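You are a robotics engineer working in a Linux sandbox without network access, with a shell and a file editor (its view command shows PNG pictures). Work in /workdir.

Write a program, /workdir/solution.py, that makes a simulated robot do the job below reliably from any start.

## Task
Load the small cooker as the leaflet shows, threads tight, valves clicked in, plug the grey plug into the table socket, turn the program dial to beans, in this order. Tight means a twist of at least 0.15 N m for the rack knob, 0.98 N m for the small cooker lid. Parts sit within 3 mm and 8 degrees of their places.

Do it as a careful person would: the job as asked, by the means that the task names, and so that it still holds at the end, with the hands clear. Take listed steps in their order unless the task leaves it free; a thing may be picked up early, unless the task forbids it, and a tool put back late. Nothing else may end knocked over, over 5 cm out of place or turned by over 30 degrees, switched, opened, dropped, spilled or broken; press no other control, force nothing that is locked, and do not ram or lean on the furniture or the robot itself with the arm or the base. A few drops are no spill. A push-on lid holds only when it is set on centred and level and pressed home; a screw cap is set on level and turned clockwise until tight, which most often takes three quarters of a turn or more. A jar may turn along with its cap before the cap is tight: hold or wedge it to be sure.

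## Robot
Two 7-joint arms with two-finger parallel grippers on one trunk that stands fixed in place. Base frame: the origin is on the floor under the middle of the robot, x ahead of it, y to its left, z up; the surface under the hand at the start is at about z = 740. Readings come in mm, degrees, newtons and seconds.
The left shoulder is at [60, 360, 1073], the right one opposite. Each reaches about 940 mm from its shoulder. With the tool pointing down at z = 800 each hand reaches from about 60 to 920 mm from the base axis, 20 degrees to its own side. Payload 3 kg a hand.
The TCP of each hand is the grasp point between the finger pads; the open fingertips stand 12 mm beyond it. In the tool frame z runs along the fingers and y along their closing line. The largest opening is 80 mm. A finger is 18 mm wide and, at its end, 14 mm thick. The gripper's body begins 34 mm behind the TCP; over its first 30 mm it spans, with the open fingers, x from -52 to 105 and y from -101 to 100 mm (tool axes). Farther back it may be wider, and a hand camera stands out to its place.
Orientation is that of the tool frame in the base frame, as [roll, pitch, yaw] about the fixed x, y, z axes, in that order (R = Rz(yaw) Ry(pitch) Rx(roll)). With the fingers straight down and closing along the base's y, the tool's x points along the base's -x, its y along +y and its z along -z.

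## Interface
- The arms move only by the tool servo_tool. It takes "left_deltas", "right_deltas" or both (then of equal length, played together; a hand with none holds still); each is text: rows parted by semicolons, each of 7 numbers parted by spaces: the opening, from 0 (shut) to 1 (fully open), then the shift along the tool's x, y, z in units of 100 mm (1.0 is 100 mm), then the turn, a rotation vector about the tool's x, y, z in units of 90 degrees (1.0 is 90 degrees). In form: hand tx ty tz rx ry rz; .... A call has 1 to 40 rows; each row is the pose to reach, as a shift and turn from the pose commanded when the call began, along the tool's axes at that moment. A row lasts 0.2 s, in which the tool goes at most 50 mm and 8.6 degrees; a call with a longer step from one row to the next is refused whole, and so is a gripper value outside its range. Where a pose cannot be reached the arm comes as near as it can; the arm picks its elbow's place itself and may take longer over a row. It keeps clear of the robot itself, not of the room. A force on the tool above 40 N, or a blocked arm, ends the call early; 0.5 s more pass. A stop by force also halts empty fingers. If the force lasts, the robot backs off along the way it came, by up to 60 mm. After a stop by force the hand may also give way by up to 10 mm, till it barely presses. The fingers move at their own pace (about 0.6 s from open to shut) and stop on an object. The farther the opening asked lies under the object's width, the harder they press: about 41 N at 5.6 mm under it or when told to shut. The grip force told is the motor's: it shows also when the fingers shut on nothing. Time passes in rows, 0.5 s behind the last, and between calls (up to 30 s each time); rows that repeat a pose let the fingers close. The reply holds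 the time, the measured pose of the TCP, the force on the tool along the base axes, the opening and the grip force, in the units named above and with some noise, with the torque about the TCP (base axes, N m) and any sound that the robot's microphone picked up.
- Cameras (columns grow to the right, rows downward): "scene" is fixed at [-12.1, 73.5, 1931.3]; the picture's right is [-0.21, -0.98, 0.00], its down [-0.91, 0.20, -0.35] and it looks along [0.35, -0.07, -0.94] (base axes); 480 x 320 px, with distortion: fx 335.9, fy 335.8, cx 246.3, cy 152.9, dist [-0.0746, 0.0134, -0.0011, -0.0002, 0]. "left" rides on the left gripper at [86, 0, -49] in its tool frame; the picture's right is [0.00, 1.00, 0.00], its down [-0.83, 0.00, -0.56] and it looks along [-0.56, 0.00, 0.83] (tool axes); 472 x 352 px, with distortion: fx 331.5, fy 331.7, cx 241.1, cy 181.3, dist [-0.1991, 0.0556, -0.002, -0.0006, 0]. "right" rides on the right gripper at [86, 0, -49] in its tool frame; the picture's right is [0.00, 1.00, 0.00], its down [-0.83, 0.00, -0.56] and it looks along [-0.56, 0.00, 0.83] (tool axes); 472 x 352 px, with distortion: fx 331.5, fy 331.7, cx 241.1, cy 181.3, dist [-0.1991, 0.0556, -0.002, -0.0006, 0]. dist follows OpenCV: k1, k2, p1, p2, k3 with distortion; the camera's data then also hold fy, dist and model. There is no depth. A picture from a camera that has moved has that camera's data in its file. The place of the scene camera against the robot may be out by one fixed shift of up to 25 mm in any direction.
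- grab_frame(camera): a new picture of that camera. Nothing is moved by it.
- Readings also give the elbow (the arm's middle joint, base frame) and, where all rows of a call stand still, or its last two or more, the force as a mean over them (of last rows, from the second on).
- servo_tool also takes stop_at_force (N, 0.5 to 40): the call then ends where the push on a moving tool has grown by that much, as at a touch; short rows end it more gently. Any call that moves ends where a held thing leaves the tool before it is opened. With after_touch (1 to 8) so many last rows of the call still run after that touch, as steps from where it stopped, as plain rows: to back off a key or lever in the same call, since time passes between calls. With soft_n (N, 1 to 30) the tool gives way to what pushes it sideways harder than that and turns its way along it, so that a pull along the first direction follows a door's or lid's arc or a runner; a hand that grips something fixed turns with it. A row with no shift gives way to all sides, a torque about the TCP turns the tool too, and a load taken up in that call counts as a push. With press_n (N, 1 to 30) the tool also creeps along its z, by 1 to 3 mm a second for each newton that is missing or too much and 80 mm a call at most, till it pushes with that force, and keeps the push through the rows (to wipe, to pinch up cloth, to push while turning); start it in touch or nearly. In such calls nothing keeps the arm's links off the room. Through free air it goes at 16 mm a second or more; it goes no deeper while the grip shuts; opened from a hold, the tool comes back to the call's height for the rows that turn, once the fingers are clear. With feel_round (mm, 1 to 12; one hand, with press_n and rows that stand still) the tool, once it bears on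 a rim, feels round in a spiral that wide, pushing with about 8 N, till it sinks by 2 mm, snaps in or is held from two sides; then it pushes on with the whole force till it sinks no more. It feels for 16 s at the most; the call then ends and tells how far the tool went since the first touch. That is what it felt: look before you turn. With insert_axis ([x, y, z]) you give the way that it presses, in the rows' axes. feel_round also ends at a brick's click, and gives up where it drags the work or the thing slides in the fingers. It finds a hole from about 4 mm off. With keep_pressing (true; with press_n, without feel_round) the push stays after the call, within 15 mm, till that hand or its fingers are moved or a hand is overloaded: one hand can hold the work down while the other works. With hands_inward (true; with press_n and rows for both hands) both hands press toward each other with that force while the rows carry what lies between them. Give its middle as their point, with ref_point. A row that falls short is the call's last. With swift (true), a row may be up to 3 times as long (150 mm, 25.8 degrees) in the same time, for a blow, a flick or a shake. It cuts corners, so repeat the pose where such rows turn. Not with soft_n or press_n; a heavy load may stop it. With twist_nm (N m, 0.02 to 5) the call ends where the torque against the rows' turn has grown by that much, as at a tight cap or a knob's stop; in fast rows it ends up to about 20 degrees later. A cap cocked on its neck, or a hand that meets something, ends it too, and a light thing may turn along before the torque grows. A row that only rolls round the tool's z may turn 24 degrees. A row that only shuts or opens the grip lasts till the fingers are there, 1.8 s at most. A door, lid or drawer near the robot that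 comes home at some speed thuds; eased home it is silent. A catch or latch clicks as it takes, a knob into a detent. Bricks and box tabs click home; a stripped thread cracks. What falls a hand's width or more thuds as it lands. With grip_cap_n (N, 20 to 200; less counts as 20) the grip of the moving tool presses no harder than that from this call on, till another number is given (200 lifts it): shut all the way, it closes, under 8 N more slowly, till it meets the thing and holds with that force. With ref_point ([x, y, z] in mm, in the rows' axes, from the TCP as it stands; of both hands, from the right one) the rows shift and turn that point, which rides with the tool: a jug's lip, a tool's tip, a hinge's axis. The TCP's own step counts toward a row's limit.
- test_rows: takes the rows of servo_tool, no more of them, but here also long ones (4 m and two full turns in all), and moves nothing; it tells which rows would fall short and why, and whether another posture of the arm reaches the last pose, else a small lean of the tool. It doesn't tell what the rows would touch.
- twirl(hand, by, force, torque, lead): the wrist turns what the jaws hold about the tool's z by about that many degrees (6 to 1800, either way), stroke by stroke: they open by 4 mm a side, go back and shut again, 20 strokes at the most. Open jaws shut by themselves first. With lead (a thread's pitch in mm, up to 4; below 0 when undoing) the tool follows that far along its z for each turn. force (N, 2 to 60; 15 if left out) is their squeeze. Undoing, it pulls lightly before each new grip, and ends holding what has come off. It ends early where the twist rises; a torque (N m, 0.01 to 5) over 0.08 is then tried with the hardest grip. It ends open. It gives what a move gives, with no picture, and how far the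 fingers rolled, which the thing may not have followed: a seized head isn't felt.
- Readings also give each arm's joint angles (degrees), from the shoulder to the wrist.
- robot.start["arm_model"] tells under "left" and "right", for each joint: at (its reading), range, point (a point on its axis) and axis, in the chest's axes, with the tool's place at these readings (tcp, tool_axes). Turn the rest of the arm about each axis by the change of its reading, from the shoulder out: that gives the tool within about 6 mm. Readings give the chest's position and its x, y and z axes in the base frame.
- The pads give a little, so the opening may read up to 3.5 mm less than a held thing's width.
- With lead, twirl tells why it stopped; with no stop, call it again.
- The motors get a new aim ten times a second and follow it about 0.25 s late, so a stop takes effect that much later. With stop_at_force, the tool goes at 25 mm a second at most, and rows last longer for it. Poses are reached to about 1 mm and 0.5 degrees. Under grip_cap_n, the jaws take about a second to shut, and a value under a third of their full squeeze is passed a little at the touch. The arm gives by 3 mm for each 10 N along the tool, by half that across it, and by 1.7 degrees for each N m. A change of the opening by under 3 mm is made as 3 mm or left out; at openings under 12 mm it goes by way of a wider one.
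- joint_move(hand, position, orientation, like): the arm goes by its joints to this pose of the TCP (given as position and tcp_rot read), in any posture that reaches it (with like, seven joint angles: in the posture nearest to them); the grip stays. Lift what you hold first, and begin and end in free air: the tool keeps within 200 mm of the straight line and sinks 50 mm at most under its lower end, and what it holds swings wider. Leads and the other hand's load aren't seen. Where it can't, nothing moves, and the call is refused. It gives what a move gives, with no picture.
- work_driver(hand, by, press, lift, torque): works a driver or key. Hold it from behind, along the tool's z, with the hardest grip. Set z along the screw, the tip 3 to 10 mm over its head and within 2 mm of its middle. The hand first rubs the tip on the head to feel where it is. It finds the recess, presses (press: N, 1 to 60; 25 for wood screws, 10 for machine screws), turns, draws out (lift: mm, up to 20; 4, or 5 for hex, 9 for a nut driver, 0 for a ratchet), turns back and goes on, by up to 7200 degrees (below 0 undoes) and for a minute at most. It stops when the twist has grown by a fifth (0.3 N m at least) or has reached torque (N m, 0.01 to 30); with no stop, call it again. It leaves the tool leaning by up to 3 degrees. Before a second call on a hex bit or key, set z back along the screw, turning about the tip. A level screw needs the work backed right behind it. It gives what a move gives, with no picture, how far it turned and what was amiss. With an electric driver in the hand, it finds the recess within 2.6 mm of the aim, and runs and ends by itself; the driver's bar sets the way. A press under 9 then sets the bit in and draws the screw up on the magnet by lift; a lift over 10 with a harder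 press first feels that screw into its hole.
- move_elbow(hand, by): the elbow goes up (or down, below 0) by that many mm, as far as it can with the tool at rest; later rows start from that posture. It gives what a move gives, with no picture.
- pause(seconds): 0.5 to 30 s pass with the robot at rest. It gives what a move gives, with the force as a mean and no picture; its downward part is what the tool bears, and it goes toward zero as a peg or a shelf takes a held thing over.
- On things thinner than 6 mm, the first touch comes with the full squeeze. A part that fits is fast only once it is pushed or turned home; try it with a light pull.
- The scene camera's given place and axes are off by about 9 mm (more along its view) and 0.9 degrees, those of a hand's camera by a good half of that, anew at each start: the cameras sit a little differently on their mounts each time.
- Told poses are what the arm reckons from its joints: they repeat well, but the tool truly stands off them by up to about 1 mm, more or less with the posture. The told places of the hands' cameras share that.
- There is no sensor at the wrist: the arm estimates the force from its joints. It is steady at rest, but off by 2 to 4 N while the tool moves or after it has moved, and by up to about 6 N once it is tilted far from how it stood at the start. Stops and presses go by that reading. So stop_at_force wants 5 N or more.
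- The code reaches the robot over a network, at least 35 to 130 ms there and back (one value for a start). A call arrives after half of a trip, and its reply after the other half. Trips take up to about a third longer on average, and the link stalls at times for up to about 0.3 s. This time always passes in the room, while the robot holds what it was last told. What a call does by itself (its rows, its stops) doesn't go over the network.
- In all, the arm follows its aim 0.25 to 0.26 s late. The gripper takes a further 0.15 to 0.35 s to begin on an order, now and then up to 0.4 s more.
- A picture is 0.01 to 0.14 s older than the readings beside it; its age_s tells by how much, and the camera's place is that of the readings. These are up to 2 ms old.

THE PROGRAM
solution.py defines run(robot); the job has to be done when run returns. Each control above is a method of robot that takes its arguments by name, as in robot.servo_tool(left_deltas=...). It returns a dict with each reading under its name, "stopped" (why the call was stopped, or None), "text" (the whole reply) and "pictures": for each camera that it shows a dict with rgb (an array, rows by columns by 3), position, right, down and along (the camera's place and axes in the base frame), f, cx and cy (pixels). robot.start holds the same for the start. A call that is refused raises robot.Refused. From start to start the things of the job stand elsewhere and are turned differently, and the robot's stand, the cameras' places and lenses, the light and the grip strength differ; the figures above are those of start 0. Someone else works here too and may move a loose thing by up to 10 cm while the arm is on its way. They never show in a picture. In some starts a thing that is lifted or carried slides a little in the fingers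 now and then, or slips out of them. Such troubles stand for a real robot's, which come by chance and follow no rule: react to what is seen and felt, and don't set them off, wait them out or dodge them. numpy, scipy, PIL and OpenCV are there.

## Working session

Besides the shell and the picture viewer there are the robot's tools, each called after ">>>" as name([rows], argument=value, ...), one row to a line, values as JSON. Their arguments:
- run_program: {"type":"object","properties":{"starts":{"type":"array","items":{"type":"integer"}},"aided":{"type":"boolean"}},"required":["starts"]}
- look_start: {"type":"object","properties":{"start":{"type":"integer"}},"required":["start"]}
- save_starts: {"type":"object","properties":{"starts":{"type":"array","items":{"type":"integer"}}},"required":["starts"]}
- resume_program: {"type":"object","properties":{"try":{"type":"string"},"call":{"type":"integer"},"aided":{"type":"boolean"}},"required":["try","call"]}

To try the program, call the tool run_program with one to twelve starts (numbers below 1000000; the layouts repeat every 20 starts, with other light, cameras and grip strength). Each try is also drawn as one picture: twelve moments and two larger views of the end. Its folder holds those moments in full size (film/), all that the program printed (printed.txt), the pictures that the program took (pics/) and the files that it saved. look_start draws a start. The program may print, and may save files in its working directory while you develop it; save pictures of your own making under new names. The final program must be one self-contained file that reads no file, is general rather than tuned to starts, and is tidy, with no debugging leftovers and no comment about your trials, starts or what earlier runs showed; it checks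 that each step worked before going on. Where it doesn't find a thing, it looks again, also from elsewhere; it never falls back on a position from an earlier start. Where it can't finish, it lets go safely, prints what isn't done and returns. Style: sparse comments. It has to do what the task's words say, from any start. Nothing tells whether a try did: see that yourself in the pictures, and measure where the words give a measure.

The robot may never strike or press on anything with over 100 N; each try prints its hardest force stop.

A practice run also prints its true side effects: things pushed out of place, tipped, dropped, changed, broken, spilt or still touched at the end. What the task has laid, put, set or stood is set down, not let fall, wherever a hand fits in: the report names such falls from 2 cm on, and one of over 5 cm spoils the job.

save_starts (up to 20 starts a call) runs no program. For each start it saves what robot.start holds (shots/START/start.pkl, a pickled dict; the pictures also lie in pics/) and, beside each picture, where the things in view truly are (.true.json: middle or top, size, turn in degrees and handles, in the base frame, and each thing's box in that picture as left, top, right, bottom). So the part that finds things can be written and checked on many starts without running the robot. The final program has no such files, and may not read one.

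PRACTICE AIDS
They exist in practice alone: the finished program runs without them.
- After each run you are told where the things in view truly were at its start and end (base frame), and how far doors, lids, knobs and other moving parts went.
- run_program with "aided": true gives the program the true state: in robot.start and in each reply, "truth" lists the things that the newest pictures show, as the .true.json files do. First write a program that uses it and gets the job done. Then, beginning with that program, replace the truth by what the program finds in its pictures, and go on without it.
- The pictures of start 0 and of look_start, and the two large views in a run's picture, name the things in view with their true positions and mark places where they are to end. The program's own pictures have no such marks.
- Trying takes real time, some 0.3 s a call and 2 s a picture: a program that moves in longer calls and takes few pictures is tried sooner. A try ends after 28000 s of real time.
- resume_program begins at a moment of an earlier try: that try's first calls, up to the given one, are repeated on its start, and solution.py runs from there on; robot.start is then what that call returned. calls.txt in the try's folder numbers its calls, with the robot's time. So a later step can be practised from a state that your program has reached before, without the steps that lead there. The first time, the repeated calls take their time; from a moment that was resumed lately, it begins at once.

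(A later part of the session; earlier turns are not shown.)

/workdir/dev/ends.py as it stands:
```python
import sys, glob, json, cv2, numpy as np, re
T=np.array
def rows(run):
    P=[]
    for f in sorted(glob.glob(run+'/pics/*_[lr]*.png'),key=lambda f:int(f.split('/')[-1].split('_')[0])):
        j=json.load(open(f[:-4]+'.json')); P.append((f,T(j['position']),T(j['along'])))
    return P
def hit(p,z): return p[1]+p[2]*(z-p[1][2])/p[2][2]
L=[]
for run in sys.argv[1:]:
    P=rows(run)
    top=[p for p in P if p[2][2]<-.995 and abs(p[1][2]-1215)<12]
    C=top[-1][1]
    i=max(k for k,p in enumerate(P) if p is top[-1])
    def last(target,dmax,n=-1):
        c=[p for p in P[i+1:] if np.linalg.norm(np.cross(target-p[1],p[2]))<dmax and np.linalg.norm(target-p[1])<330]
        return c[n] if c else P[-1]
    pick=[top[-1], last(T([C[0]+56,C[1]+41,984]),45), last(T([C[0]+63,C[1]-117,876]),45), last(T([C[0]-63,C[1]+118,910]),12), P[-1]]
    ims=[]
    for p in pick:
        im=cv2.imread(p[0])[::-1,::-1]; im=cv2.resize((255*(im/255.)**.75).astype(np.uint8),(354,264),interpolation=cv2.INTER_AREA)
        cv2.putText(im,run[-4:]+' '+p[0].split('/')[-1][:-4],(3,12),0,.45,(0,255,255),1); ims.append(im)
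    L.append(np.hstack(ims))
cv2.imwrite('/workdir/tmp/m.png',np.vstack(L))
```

View /workdir/tmp/m_a.png

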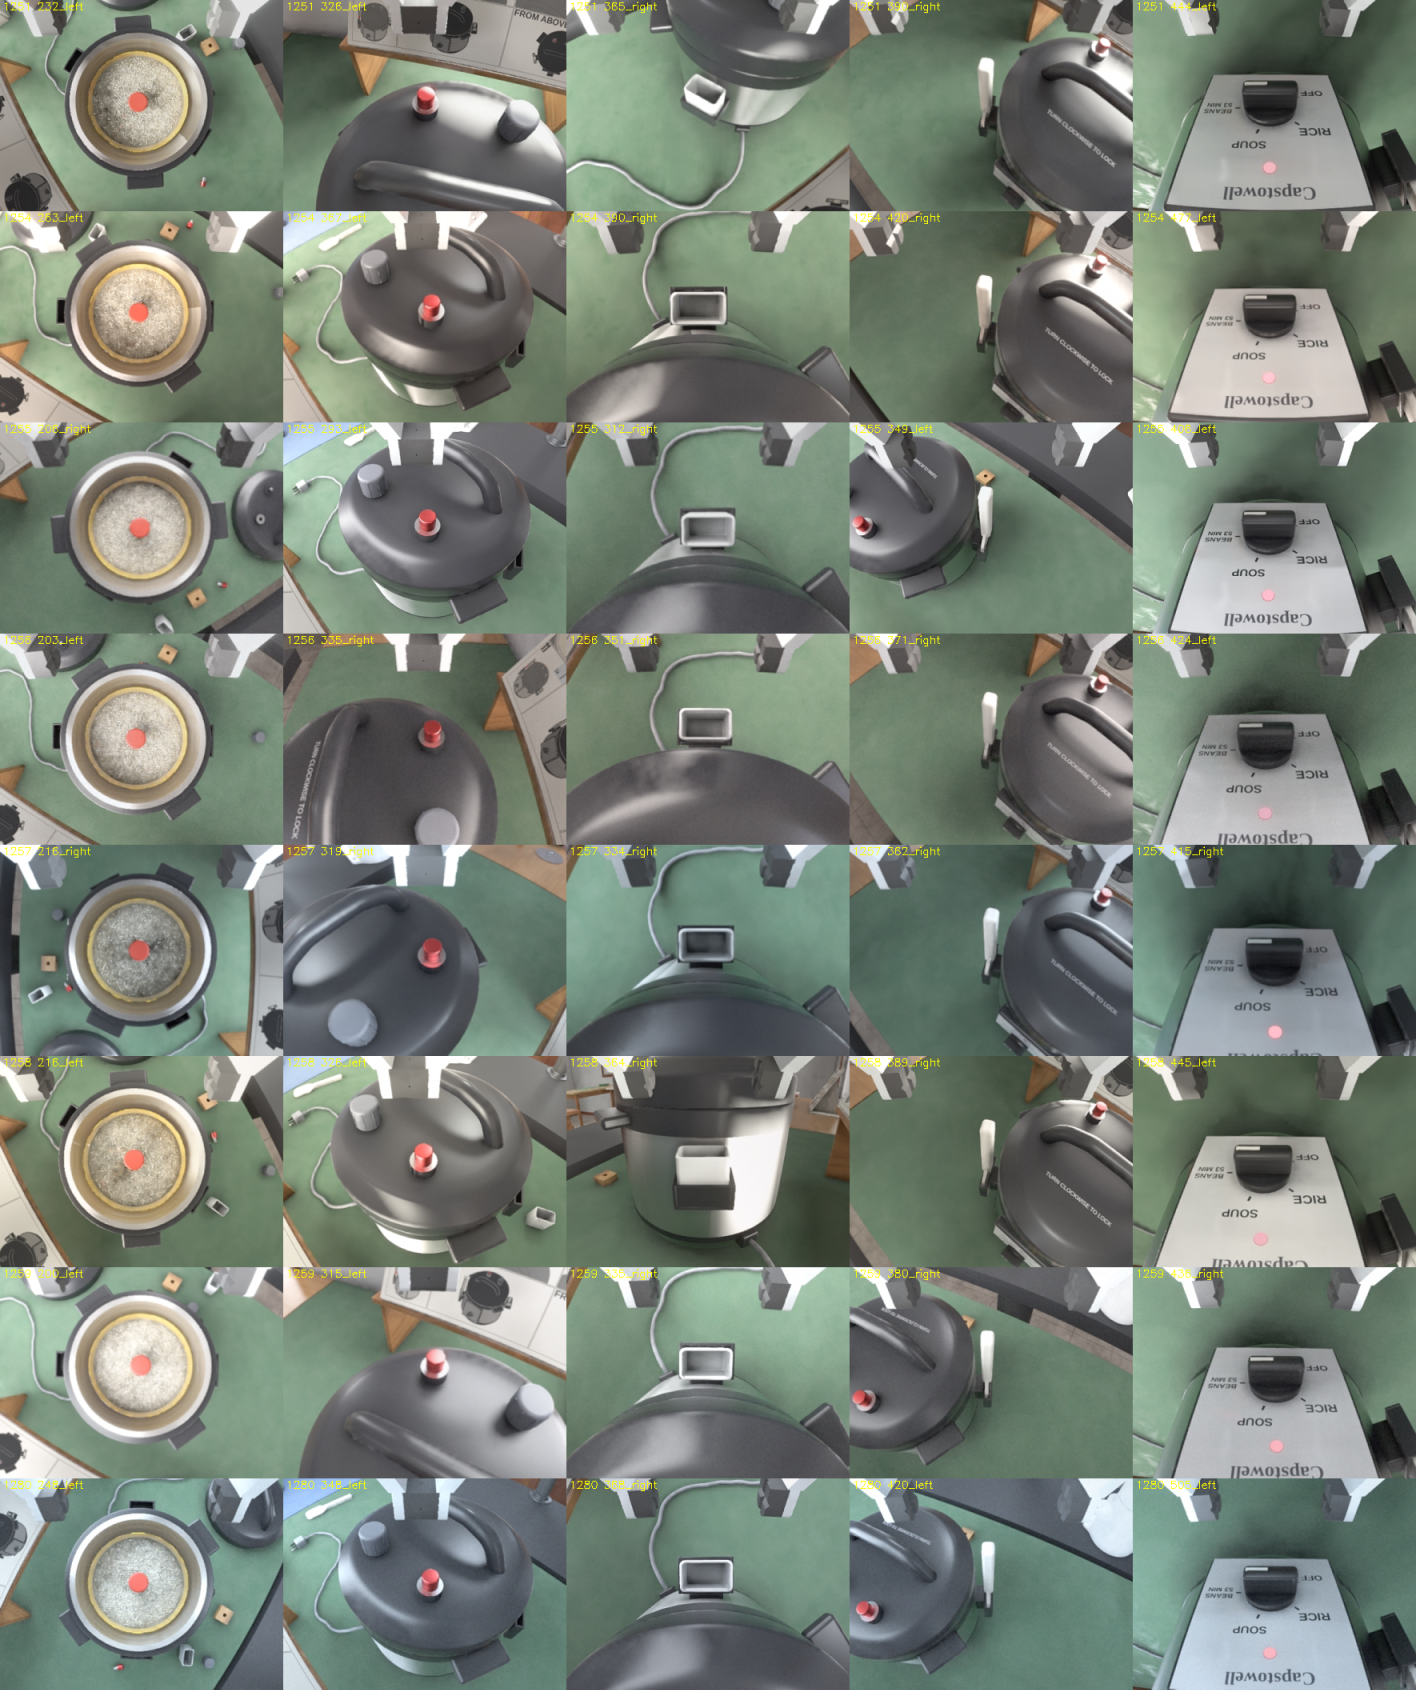

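>>> run_program(starts=[1262,1264,1266,1268,1270,1271,1273,1275,1277,1279])

```text
start 1262: the program ran to its end; ended at 991 s after 433 calls; force stops 0; side effects: none; picture: runs/050_start1262/film.png
truly, at the start (base frame, mm): small inner pot middle [680.0, 189.0, 810.0], turned -93.0 degrees; pan rack middle [451.0, 198.0, 796.0], turned -180.0 degrees; bean pan middle [759.0, 440.0, 761.0], turned -57.0 degrees; rice pan middle [403.0, 422.0, 761.0], turned -149.0 degrees; drip cup middle [421.0, 45.0, 761.0], turned 62.0 degrees; rice spoon middle [562.0, -590.0, 747.0], turned -96.0 degrees; rack knob middle [320.0, 111.0, 751.0], turned 96.0 degrees; small cooker lid middle [432.0, -405.0, 786.0], turned -95.0 degrees; steam valve middle [325.0, -224.0, 752.0], turned -107.0 degrees; float valve middle [413.0, -250.0, 747.0], turned 145.0 degrees; grey plug middle [685.0, -494.0, 752.0], turned -90.0 degrees; table socket middle [792.0, -494.0, 787.0], turned -90.0 degrees; program dial middle [463.0, -74.0, 827.0], turned to 0.0 degrees (shut 0.0, open 210.0); leaflet middle [878.0, -74.0, 1033.0], turned -90.0 degrees; small cooker middle [588.0, -76.0, 832.0], turned -90.0 degrees; pin block middle [370.0, -109.0, 748.0], turned -90.0 degrees
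truly, at the end (base frame, mm): rice spoon middle [529.0, 43.0, 910.0], turned 27.0 degrees; small cooker lid middle [591.0, -75.0, 972.0], turned -91.0 degrees; grey plug middle [770.0, -494.0, 787.0], turned -90.0 degrees; table socket middle [792.0, -494.0, 787.0], turned -90.0 degrees; program dial middle [463.0, -73.0, 827.0], turned to 210.0 degrees (shut 0.0, open 210.0); small cooker middle [589.0, -77.0, 832.0], turned -91.0 degrees; pin block middle [370.0, -109.0, 748.0], turned -90.0 degrees
truly, parts that move: program dial turns from 0 (shut) to 210 (open) degrees: 0 at the start, 0 to 210 on the way, 210 at the end
Trying again, as the spoon does not go in.

start 1264: the program ran to its end; ended at 1225 s after 600 calls; force stops 0; side effects: none; picture: runs/050_start1264/film.png
truly, at the start (base frame, mm): small inner pot middle [611.0, 245.0, 810.0], turned -87.0 degrees; pan rack middle [331.0, 263.0, 796.0], turned 49.0 degrees; bean pan middle [562.0, 472.0, 761.0], turned -15.0 degrees; rice pan middle [353.0, 493.0, 761.0], turned 98.0 degrees; drip cup middle [329.0, -145.0, 761.0], turned 175.0 degrees; rice spoon middle [487.0, -541.0, 747.0], turned -65.0 degrees; rack knob middle [469.0, 238.0, 751.0], turned -168.0 degrees; small cooker lid middle [390.0, -314.0, 786.0], turned -176.0 degrees; steam valve middle [377.0, -13.0, 752.0], turned -16.0 degrees; float valve middle [385.0, -96.0, 747.0], turned -121.0 degrees; grey plug middle [635.0, -444.0, 752.0], turned -90.0 degrees; table socket middle [742.0, -444.0, 787.0], turned -90.0 degrees; program dial middle [413.0, -24.0, 827.0], turned to 0.0 degrees (shut 0.0, open 210.0); leaflet middle [828.0, -24.0, 1033.0], turned -90.0 degrees; small cooker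 middle [538.0, -26.0, 832.0], turned -90.0 degrees; small cooker cord middle [626.0, -274.0, 748.0]
truly, at the end (base frame, mm): rice spoon middle [475.0, 93.0, 910.0], turned 28.0 degrees; small cooker lid middle [540.0, -24.0, 972.0], turned -89.0 degrees; grey plug middle [720.0, -444.0, 787.0], turned -90.0 degrees; table socket middle [742.0, -444.0, 787.0], turned -90.0 degrees; program dial middle [413.0, -25.0, 827.0], turned to 210.0 degrees (shut 0.0, open 210.0); small cooker middle [538.0, -26.0, 832.0], turned -90.0 degrees; pin block middle [320.0, -59.0, 748.0], turned -90.0 degrees
truly, parts that move: program dial turns from 0 (shut) to 210 (open) degrees: 0 at the start, 0 to 210 on the way, 210 at the end
Trying again, as the drip cup slipped in the hand.
Trying again, as the spoon does not go in.

start 1266: the program ran to its end; ended at 972 s after 425 calls; force stops 0; side effects: none; picture: runs/050_start1266/film.png
truly, at the start (base frame, mm): small inner pot middle [603.0, 246.0, 810.0], turned -90.0 degrees; pan rack middle [377.0, 213.0, 796.0], turned -4.0 degrees; bean pan middle [582.0, 457.0, 761.0], turned 175.0 degrees; rice pan middle [372.0, 460.0, 761.0], turned -108.0 degrees; drip cup middle [379.0, -167.0, 761.0], turned 123.0 degrees; rice spoon middle [476.0, -558.0, 747.0], turned -103.0 degrees; rack knob middle [360.0, 23.0, 751.0], turned 33.0 degrees; small cooker lid middle [391.0, -345.0, 786.0], turned 91.0 degrees; steam valve middle [299.0, 101.0, 752.0], turned 109.0 degrees; float valve middle [389.0, -49.0, 747.0], turned 168.0 degrees; grey plug middle [635.0, -444.0, 752.0], turned -90.0 degrees; table socket middle [742.0, -444.0, 787.0], turned -90.0 degrees; program dial middle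 [413.0, -24.0, 827.0], turned to 0.0 degrees (shut 0.0, open 210.0); leaflet middle [828.0, -24.0, 1033.0], turned -90.0 degrees; small cooker cord middle [627.0, -274.0, 748.0]; small cooker middle [538.0, -26.0, 832.0], turned -90.0 degrees
truly, at the end (base frame, mm): drip cup middle [603.0, -141.0, 876.0], turned -152.0 degrees; rice spoon middle [478.0, 93.0, 910.0], turned 28.0 degrees; small cooker lid middle [540.0, -24.0, 972.0], turned -90.0 degrees; steam valve middle [596.0, -60.0, 986.0], turned 110.0 degrees; float valve middle [596.0, 16.0, 984.0], turned -13.0 degrees; grey plug middle [720.0, -444.0, 787.0], turned -90.0 degrees; table socket middle [742.0, -444.0, 787.0], turned -90.0 degrees; program dial middle [413.0, -24.0, 827.0], turned to 210.0 degrees (shut 0.0, open 210.0); small cooker middle [538.0, -26.0, 832.0], turned -90.0 degrees
truly, parts that move: program dial turns from 0 (shut) to 210 (open) degrees: 0 at the start, 0 to 210 on the way, 210 at the end

start 1268: the program ran to its end; ended at 939 s after 425 calls; force stops 0; side effects: none; picture: runs/050_start1268/film.png
truly, at the start (base frame, mm): small inner pot middle [562.0, 262.0, 810.0], turned -103.0 degrees; pan rack middle [319.0, 231.0, 796.0], turned 44.0 degrees; bean pan middle [668.0, 526.0, 761.0], turned -170.0 degrees; rice pan middle [282.0, 495.0, 761.0], turned 46.0 degrees; drip cup middle [311.0, -144.0, 761.0], turned -166.0 degrees; rice spoon middle [369.0, -559.0, 747.0], turned -105.0 degrees; rack knob middle [328.0, -71.0, 751.0], turned -46.0 degrees; steam valve middle [244.0, 22.0, 752.0], turned -157.0 degrees; grey plug middle [585.0, -444.0, 752.0], turned -90.0 degrees; table socket middle [691.0, -444.0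, 787.0], turned -90.0 degrees; program dial middle [363.0, -24.0, 827.0], turned to 0.0 degrees (shut 0.0, open 210.0); leaflet middle [778.0, -24.0, 1033.0], turned -90.0 degrees; small cooker middle [488.0, -26.0, 832.0], turned -90.0 degrees; small cooker cord middle [576.0, -274.0, 748.0]
truly, at the end (base frame, mm): drip cup middle [554.0, -142.0, 876.0], turned -152.0 degrees; rice spoon middle [427.0, 93.0, 910.0], turned 28.0 degrees; small cooker lid middle [490.0, -24.0, 972.0], turned -89.0 degrees; steam valve middle [547.0, -59.0, 986.0], turned -160.0 degrees; grey plug middle [670.0, -444.0, 787.0], turned -90.0 degrees; table socket middle [691.0, -444.0, 787.0], turned -90.0 degrees; program dial middle [363.0, -24.0, 827.0], turned to 210.0 degrees (shut 0.0, open 210.0); small cooker middle [488.0, -26.0, 832.0], turned -90.0 degrees; pin block middle [270.0, -59.0, 748.0], turned -90.0 degrees
truly, parts that move: program dial turns from 0 (shut) to 210 (open) degrees: 0 at the start, 0 to 210 on the way, 210 at the end

start 1270: the program ran to its end; ended at 795 s after 418 calls; force stops 0; side effects: none; picture: runs/050_start1270/film.png
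truly, at the start (base frame, mm): small inner pot middle [701.0, 232.0, 810.0], turned -89.0 degrees; pan rack middle [395.0, 171.0, 796.0], turned -106.0 degrees; bean pan middle [656.0, 464.0, 761.0], turned -124.0 degrees; rice pan middle [419.0, 387.0, 761.0], turned -4.0 degrees; drip cup middle [422.0, -60.0, 761.0], turned 172.0 degrees; rice spoon middle [478.0, -604.0, 747.0], turned -86.0 degrees; rack knob middle [407.0, -204.0, 751.0], turned 127.0 degrees; small cooker lid middle [447.0, -385.0, 786.0], turned 6.0 degrees; steam valve middle [418.0, 3.0, 752.0], turned 47.0 degrees; float valve middle [510.0, 139.0, 747.0], turned -178.0 degrees; grey plug middle [685.0, -494.0, 752.0], turned -90.0 degrees; table socket middle [792.0, -494.0, 787.0], turned -90.0 degrees; program dial middle [463.0, -74.0, 827.0], turned to 0.0 degrees (shut 0.0, open 210.0); small cooker middle [588.0, -76.0, 832.0], turned -90.0 degrees; small cooker cord middle [677.0, -324.0, 748.0]; leaflet middle [878.0, -74.0, 1033.0], turned -90.0 degrees
truly, at the end (base frame, mm): drip cup middle [421.0, -155.0, 761.0], turned 174.0 degrees; rice spoon middle [478.0, -604.0, 747.0], turned -86.0 degrees; small cooker lid middle [590.0, -74.0, 972.0], turned -90.0 degrees; steam valve middle [646.0, -109.0, 986.0], turned -88.0 degrees; grey plug middle [685.0, -494.0, 752.0], turned -90.0 degrees; table socket middle [792.0, -494.0, 787.0], turned -90.0 degrees; program dial middle [463.0, -74.0, 827.0], turned to 0.0 degrees (shut 0.0, open 210.0); pin block middle [370.0, -109.0, 748.0], turned -90.0 degrees; small cooker middle [588.0, -76.0, 832.0], turned -90.0 degrees
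truly, parts that move: program dial turns from 0 (shut) to 210 (open) degrees: 0 at the start, 0 to 0 on the way, 0 at the end
Trying again, as the bean pan slipped in the hand.
Trying again, as the left hand found no way there.
Trying again, as the left hand found no way there.
Trying again, as the left hand found no way there.
Trying again, as the left hand found no way there.
Stopped, as the left hand found no way there. Not done: drip cup, spoon, plug, dial.

start 1271: the program ran to its end; ended at 242 s after 141 calls; force stops 4, the hardest at 45 N; side effects: none; picture: runs/050_start1271/film.png
truly, at the start (base frame, mm): small inner pot middle [645.0, 245.0, 810.0], turned -92.0 degrees; pan rack middle [347.0, 242.0, 796.0], turned 41.0 degrees; bean pan middle [581.0, 492.0, 761.0], turned -15.0 degrees; rice pan middle [374.0, 457.0, 761.0], turned 86.0 degrees; drip cup middle [364.0, -109.0, 761.0], turned -176.0 degrees; rice spoon middle [467.0, -543.0, 747.0], turned -104.0 degrees; rack knob middle [371.0, -11.0, 751.0], turned -101.0 degrees; small cooker lid middle [395.0, -339.0, 786.0], turned -54.0 degrees; steam valve middle [248.0, -28.0, 752.0], turned 6.0 degrees; float valve middle [497.0, 228.0, 747.0], turned 54.0 degrees; grey plug middle [635.0, -444.0, 752.0], turned -90.0 degrees; table socket middle [742.0, -444.0, 787.0], turned -90.0 degrees; program dial middle [413.0, -24.0, 827.0], turned to 0.0 degrees (shut 0.0, open 210.0); small cooker middle [538.0, -26.0, 832.0], turned -90.0 degrees; leaflet middle [828.0, -24.0, 1033.0], turned -90.0 degrees; small cooker cord middle [626.0, -274.0, 748.0]
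truly, at the end (base frame, mm): small inner pot middle [588.0, 27.0, 870.0], turned -59.0 degrees; pan rack middle [581.0, 493.0, 796.0], turned 116.0 degrees; bean pan middle [580.0, 493.0, 777.0], turned 94.0 degrees; rice pan middle [374.0, 457.0, 761.0], turned 86.0 degrees; drip cup middle [364.0, -109.0, 761.0], turned -176.0 degrees; rice spoon middle [467.0, -543.0, 747.0], turned -104.0 degrees; rack knob middle [371.0, -11.0, 751.0], turned -101.0 degrees; small cooker lid middle [395.0, -339.0, 786.0], turned -54.0 degrees; steam valve middle [248.0, -28.0, 752.0], turned 6.0 degrees; float valve middle [497.0, 228.0, 747.0], turned 54.0 degrees; grey plug middle [697.0, -319.0, 752.0], turned -106.0 degrees; table socket middle [742.0, -444.0, 787.0], turned -90.0 degrees
truly, parts that move: program dial turns from 0 (shut) to 210 (open) degrees: 0 at the start, 0 to 0 on the way, 0 at the end
Trying again, as the bean pan slipped in the hand.
Trying again, as the left hand was stopped on its way (stopped in row 21 (left hand): the force on the tool passed its limit at 40 N (the readings are from after the stop); the commanded pose is now the measured one).
Trying again, as the left hand found no way there.
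Trying again, as the left hand was stopped on its way (stopped in row 3 (left hand): the force on the tool passed its limit at 45 N (the readings are from after the stop); the commanded pose is now the measured one).
Stopped, as the left hand found no way there. Not done: bean pan, rice pan, knob, centring, lid, steam valve, float valve, drip cup, spoon, plug, dial.
While clearing the hands: the left hand was stopped on its way (stopped in row 4 (left hand): the force on the tool passed its limit at 44 N (the readings are from after the stop); the commanded pose is now the measured one)

start 1273: the program ran to its end; ended at 906 s after 397 calls; force stops 0; side effects: none; picture: runs/050_start1273/film.png
truly, at the start (base frame, mm): small inner pot middle [629.0, 237.0, 810.0], turned -90.0 degrees; pan rack middle [380.0, 224.0, 796.0], turned 102.0 degrees; bean pan middle [600.0, 454.0, 761.0], turned -90.0 degrees; rice pan middle [387.0, 429.0, 761.0], turned -106.0 degrees; drip cup middle [322.0, -120.0, 761.0], turned 10.0 degrees; rice spoon middle [474.0, -539.0, 747.0], turned -84.0 degrees; rack knob middle [370.0, 92.0, 751.0], turned 94.0 degrees; small cooker lid middle [395.0, -339.0, 786.0], turned -54.0 degrees; steam valve middle [383.0, -30.0, 752.0], turned 176.0 degrees; grey plug middle [635.0, -444.0, 752.0], turned -90.0 degrees; table socket middle [742.0, -444.0, 787.0], turned -90.0 degrees; program dial middle [413.0, -24.0, 827.0], turned to 0.0 degrees (shut 0.0, open 210.0); small cooker middle [538.0, -26.0, 832.0], turned -90.0 degrees; small cooker cord middle [627.0, -274.0, 748.0]; leaflet middle [828.0, -24.0, 1033.0], turned -90.0 degrees; pin block middle [320.0, -59.0, 748.0], turned -90.0 degrees
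truly, at the end (base frame, mm): drip cup middle [603.0, -140.0, 876.0], turned 28.0 degrees; rice spoon middle [477.0, 95.0, 910.0], turned 28.0 degrees; small cooker lid middle [540.0, -24.0, 972.0], turned -90.0 degrees; steam valve middle [596.0, -59.0, 986.0], turned -38.0 degrees; grey plug middle [720.0, -444.0, 787.0], turned -90.0 degrees; table socket middle [742.0, -444.0, 787.0], turned -90.0 degrees; program dial middle [413.0, -24.0, 827.0], turned to 210.0 degrees (shut 0.0, open 210.0); small cooker middle [538.0, -26.0, 832.0], turned -90.0 degrees
truly, parts that move: program dial turns from 0 (shut) to 210 (open) degrees: 0 at the start, 0 to 210 on the way, 210 at the end

start 1275: the program ran to its end; ended at 936 s after 390 calls; force stops 0; side effects: none; picture: runs/050_start1275/film.png
truly, at the start (base frame, mm): small inner pot middle [636.0, 247.0, 810.0], turned -93.0 degrees; pan rack middle [385.0, 225.0, 796.0], turned -88.0 degrees; bean pan middle [615.0, 494.0, 761.0], turned -50.0 degrees; rice pan middle [377.0, 424.0, 761.0], turned -87.0 degrees; drip cup middle [306.0, 43.0, 761.0], turned -169.0 degrees; rice spoon middle [340.0, -536.0, 747.0], turned -87.0 degrees; rack knob middle [258.0, 376.0, 751.0], turned -5.0 degrees; small cooker lid middle [395.0, -339.0, 786.0], turned -54.0 degrees; steam valve middle [263.0, 265.0, 752.0], turned 87.0 degrees; grey plug middle [635.0, -444.0, 752.0], turned -90.0 degrees; table socket middle [742.0, -444.0, 787.0], turned -90.0 degrees; program dial middle [413.0, -24.0, 827.0], turned to 0.0 degrees (shut 0.0, open 210.0); small cooker middle [538.0, -26.0, 832.0], turned -90.0 degrees; leaflet middle [828.0, -24.0, 1033.0], turned -90.0 degrees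; small cooker cord middle [627.0, -274.0, 748.0]; pin block middle [320.0, -59.0, 748.0], turned -90.0 degrees
truly, at the end (base frame, mm): drip cup middle [603.0, -142.0, 876.0], turned 28.0 degrees; rice spoon middle [477.0, 93.0, 910.0], turned 28.0 degrees; small cooker lid middle [540.0, -24.0, 972.0], turned -90.0 degrees; steam valve middle [597.0, -60.0, 986.0], turned 93.0 degrees; grey plug middle [720.0, -444.0, 787.0], turned -90.0 degrees; table socket middle [742.0, -444.0, 787.0], turned -90.0 degrees; program dial middle [413.0, -24.0, 827.0], turned to 210.0 degrees (shut 0.0, open 210.0); small cooker middle [538.0, -26.0, 832.0], turned -90.0 degrees; pin block middle [320.0, -59.0, 748.0], turned -90.0 degrees
truly, parts that move: program dial turns from 0 (shut) to 210 (open) degrees: 0 at the start, 0 to 210 on the way, 210 at the end

start 1277: the program ran to its end; ended at 930 s after 415 calls; force stops 0; side effects: none; picture: runs/050_start1277/film.png
truly, at the start (base frame, mm): small inner pot middle [625.0, 302.0, 810.0], turned -102.0 degrees; pan rack middle [334.0, 276.0, 796.0], turned -86.0 degrees; bean pan middle [581.0, 541.0, 761.0], turned 165.0 degrees; rice pan middle [339.0, 500.0, 761.0], turned 116.0 degrees; drip cup middle [302.0, -82.0, 761.0], turned 30.0 degrees; rice spoon middle [438.0, -494.0, 747.0], turned -77.0 degrees; rack knob middle [259.0, 123.0, 751.0], turned 149.0 degrees; small cooker lid middle [395.0, -289.0, 786.0], turned -54.0 degrees; steam valve middle [345.0, 107.0, 752.0], turned -54.0 degrees; grey plug middle [635.0, -394.0, 752.0], turned -90.0 degrees; table socket middle [742.0, -394.0, 787.0], turned -90.0 degrees; program dial middle [413.0, 26.0, 827.0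], turned to 0.0 degrees (shut 0.0, open 210.0); small cooker middle [538.0, 24.0, 832.0], turned -90.0 degrees; leaflet middle [828.0, 26.0, 1033.0], turned -90.0 degrees; small cooker cord middle [626.0, -224.0, 748.0]; pin block middle [320.0, -9.0, 748.0], turned -90.0 degrees
truly, at the end (base frame, mm): drip cup middle [603.0, -92.0, 876.0], turned 28.0 degrees; rice spoon middle [477.0, 144.0, 910.0], turned 28.0 degrees; small cooker lid middle [540.0, 26.0, 972.0], turned -90.0 degrees; steam valve middle [596.0, -10.0, 986.0], turned -60.0 degrees; float valve middle [596.0, 66.0, 984.0], turned -44.0 degrees; grey plug middle [720.0, -394.0, 787.0], turned -90.0 degrees; table socket middle [742.0, -394.0, 787.0], turned -90.0 degrees; program dial middle [413.0, 26.0, 827.0], turned to 210.0 degrees (shut 0.0, open 210.0); small cooker middle [538.0, 24.0, 832.0], turned -90.0 degrees; pin block middle [320.0, -9.0, 748.0], turned -90.0 degrees
truly, parts that move: program dial turns from 0 (shut) to 210 (open) degrees: 0 at the start, 0 to 210 on the way, 210 at the end

start 1279: the program ran to its end; ended at 900 s after 404 calls; force stops 0; side effects: none; picture: runs/050_start1279/film.png
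truly, at the start (base frame, mm): small inner pot middle [632.0, 288.0, 810.0], turned -93.0 degrees; pan rack middle [407.0, 287.0, 796.0], turned -153.0 degrees; bean pan middle [699.0, 570.0, 761.0], turned 35.0 degrees; rice pan middle [397.0, 501.0, 761.0], turned -93.0 degrees; drip cup middle [322.0, 79.0, 761.0], turned -177.0 degrees; rice spoon middle [515.0, -484.0, 747.0], turned -91.0 degrees; rack knob middle [314.0, -53.0, 751.0], turned 156.0 degrees; small cooker lid middle [445.0, -289.0, 786.0], turned -54.0 degrees; steam valve middle [404.0, 64.0, 752.0], turned 169.0 degrees; grey plug middle [685.0, -394.0, 752.0], turned -90.0 degrees; table socket middle [792.0, -394.0, 787.0], turned -90.0 degrees; program dial middle [463.0, 26.0, 827.0], turned to 0.0 degrees (shut 0.0, open 210.0); small cooker middle [588.0, 24.0, 832.0], turned -90.0 degrees; leaflet middle [878.0, 26.0, 1033.0], turned -90.0 degrees; small cooker cord middle [676.0, -224.0, 748.0]; pin block middle [370.0, -9.0, 748.0], turned -90.0 degrees
truly, at the end (base frame, mm): rice spoon middle [527.0, 143.0, 910.0], turned 28.0 degrees; small cooker lid middle [590.0, 26.0, 972.0], turned -89.0 degrees; steam valve middle [646.0, -9.0, 986.0], turned -69.0 degrees; float valve middle [646.0, 67.0, 984.0], turned 57.0 degrees; grey plug middle [770.0, -394.0, 787.0], turned -90.0 degrees; table socket middle [792.0, -394.0, 787.0], turned -90.0 degrees; program dial middle [463.0, 26.0, 827.0], turned to 210.0 degrees (shut 0.0, open 210.0); small cooker middle [588.0, 24.0, 832.0], turned -90.0 degrees
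truly, parts that move: program dial turns from 0 (shut) to 210 (open) degrees: 0 at the start, 0 to 210 on the way, 210 at the end
```

```bash
cd /workdir; export OMP_NUM_THREADS=1; cmp solution.py runs/050_start1271/solution.py && echo same; timeout 25 python dev/ends.py runs/050_start12{62,64,66,68,73,75,77,79}; python -c "
import cv2,numpy as np
im=cv2.imread('tmp/m.png'); cv2.imwrite('tmp/m_a.png',cv2.resize(im,None,fx=.7,fy=.7,interpolation=cv2.INTER_AREA))
cv2.imwrite('tmp/m_b.png',cv2.resize(np.hstack([cv2.imread('runs/050_start%d/film.png'%s) for s in (1270,1271)]),None,fx=.78,fy=.78,interpolation=cv2.INTER_AREA))"
```

```text
same
```

View /workdir/tmp/m_a.png

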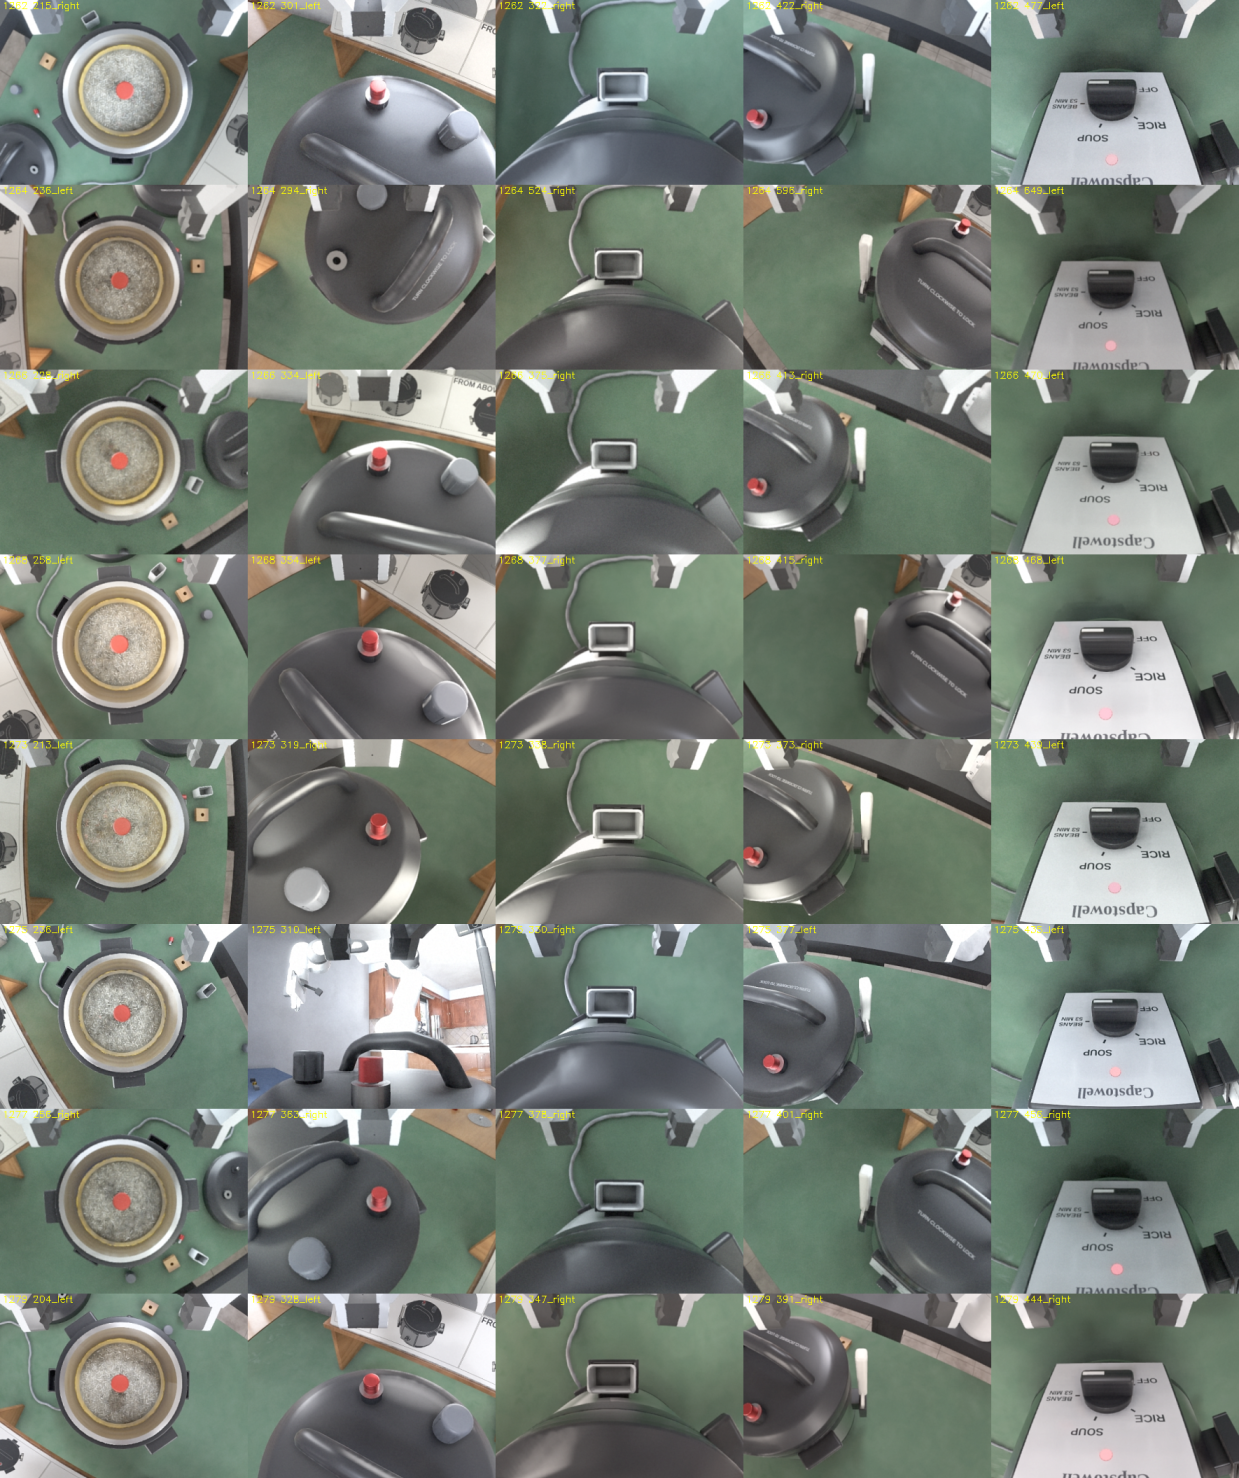

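View /workdir/tmp/m_b.png

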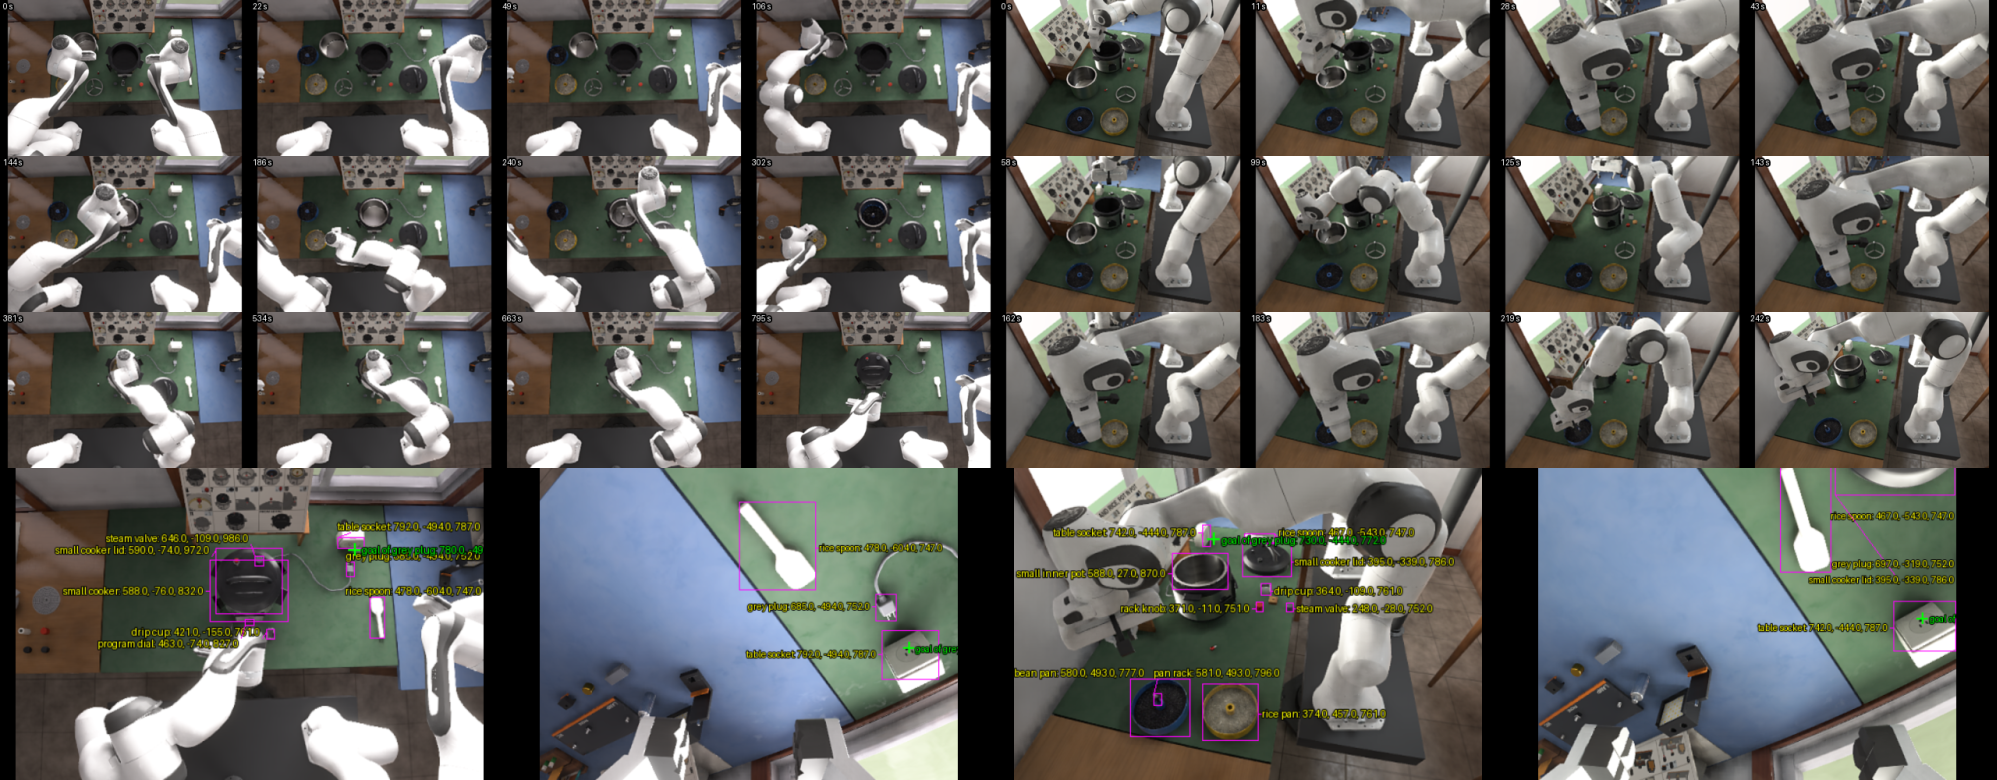

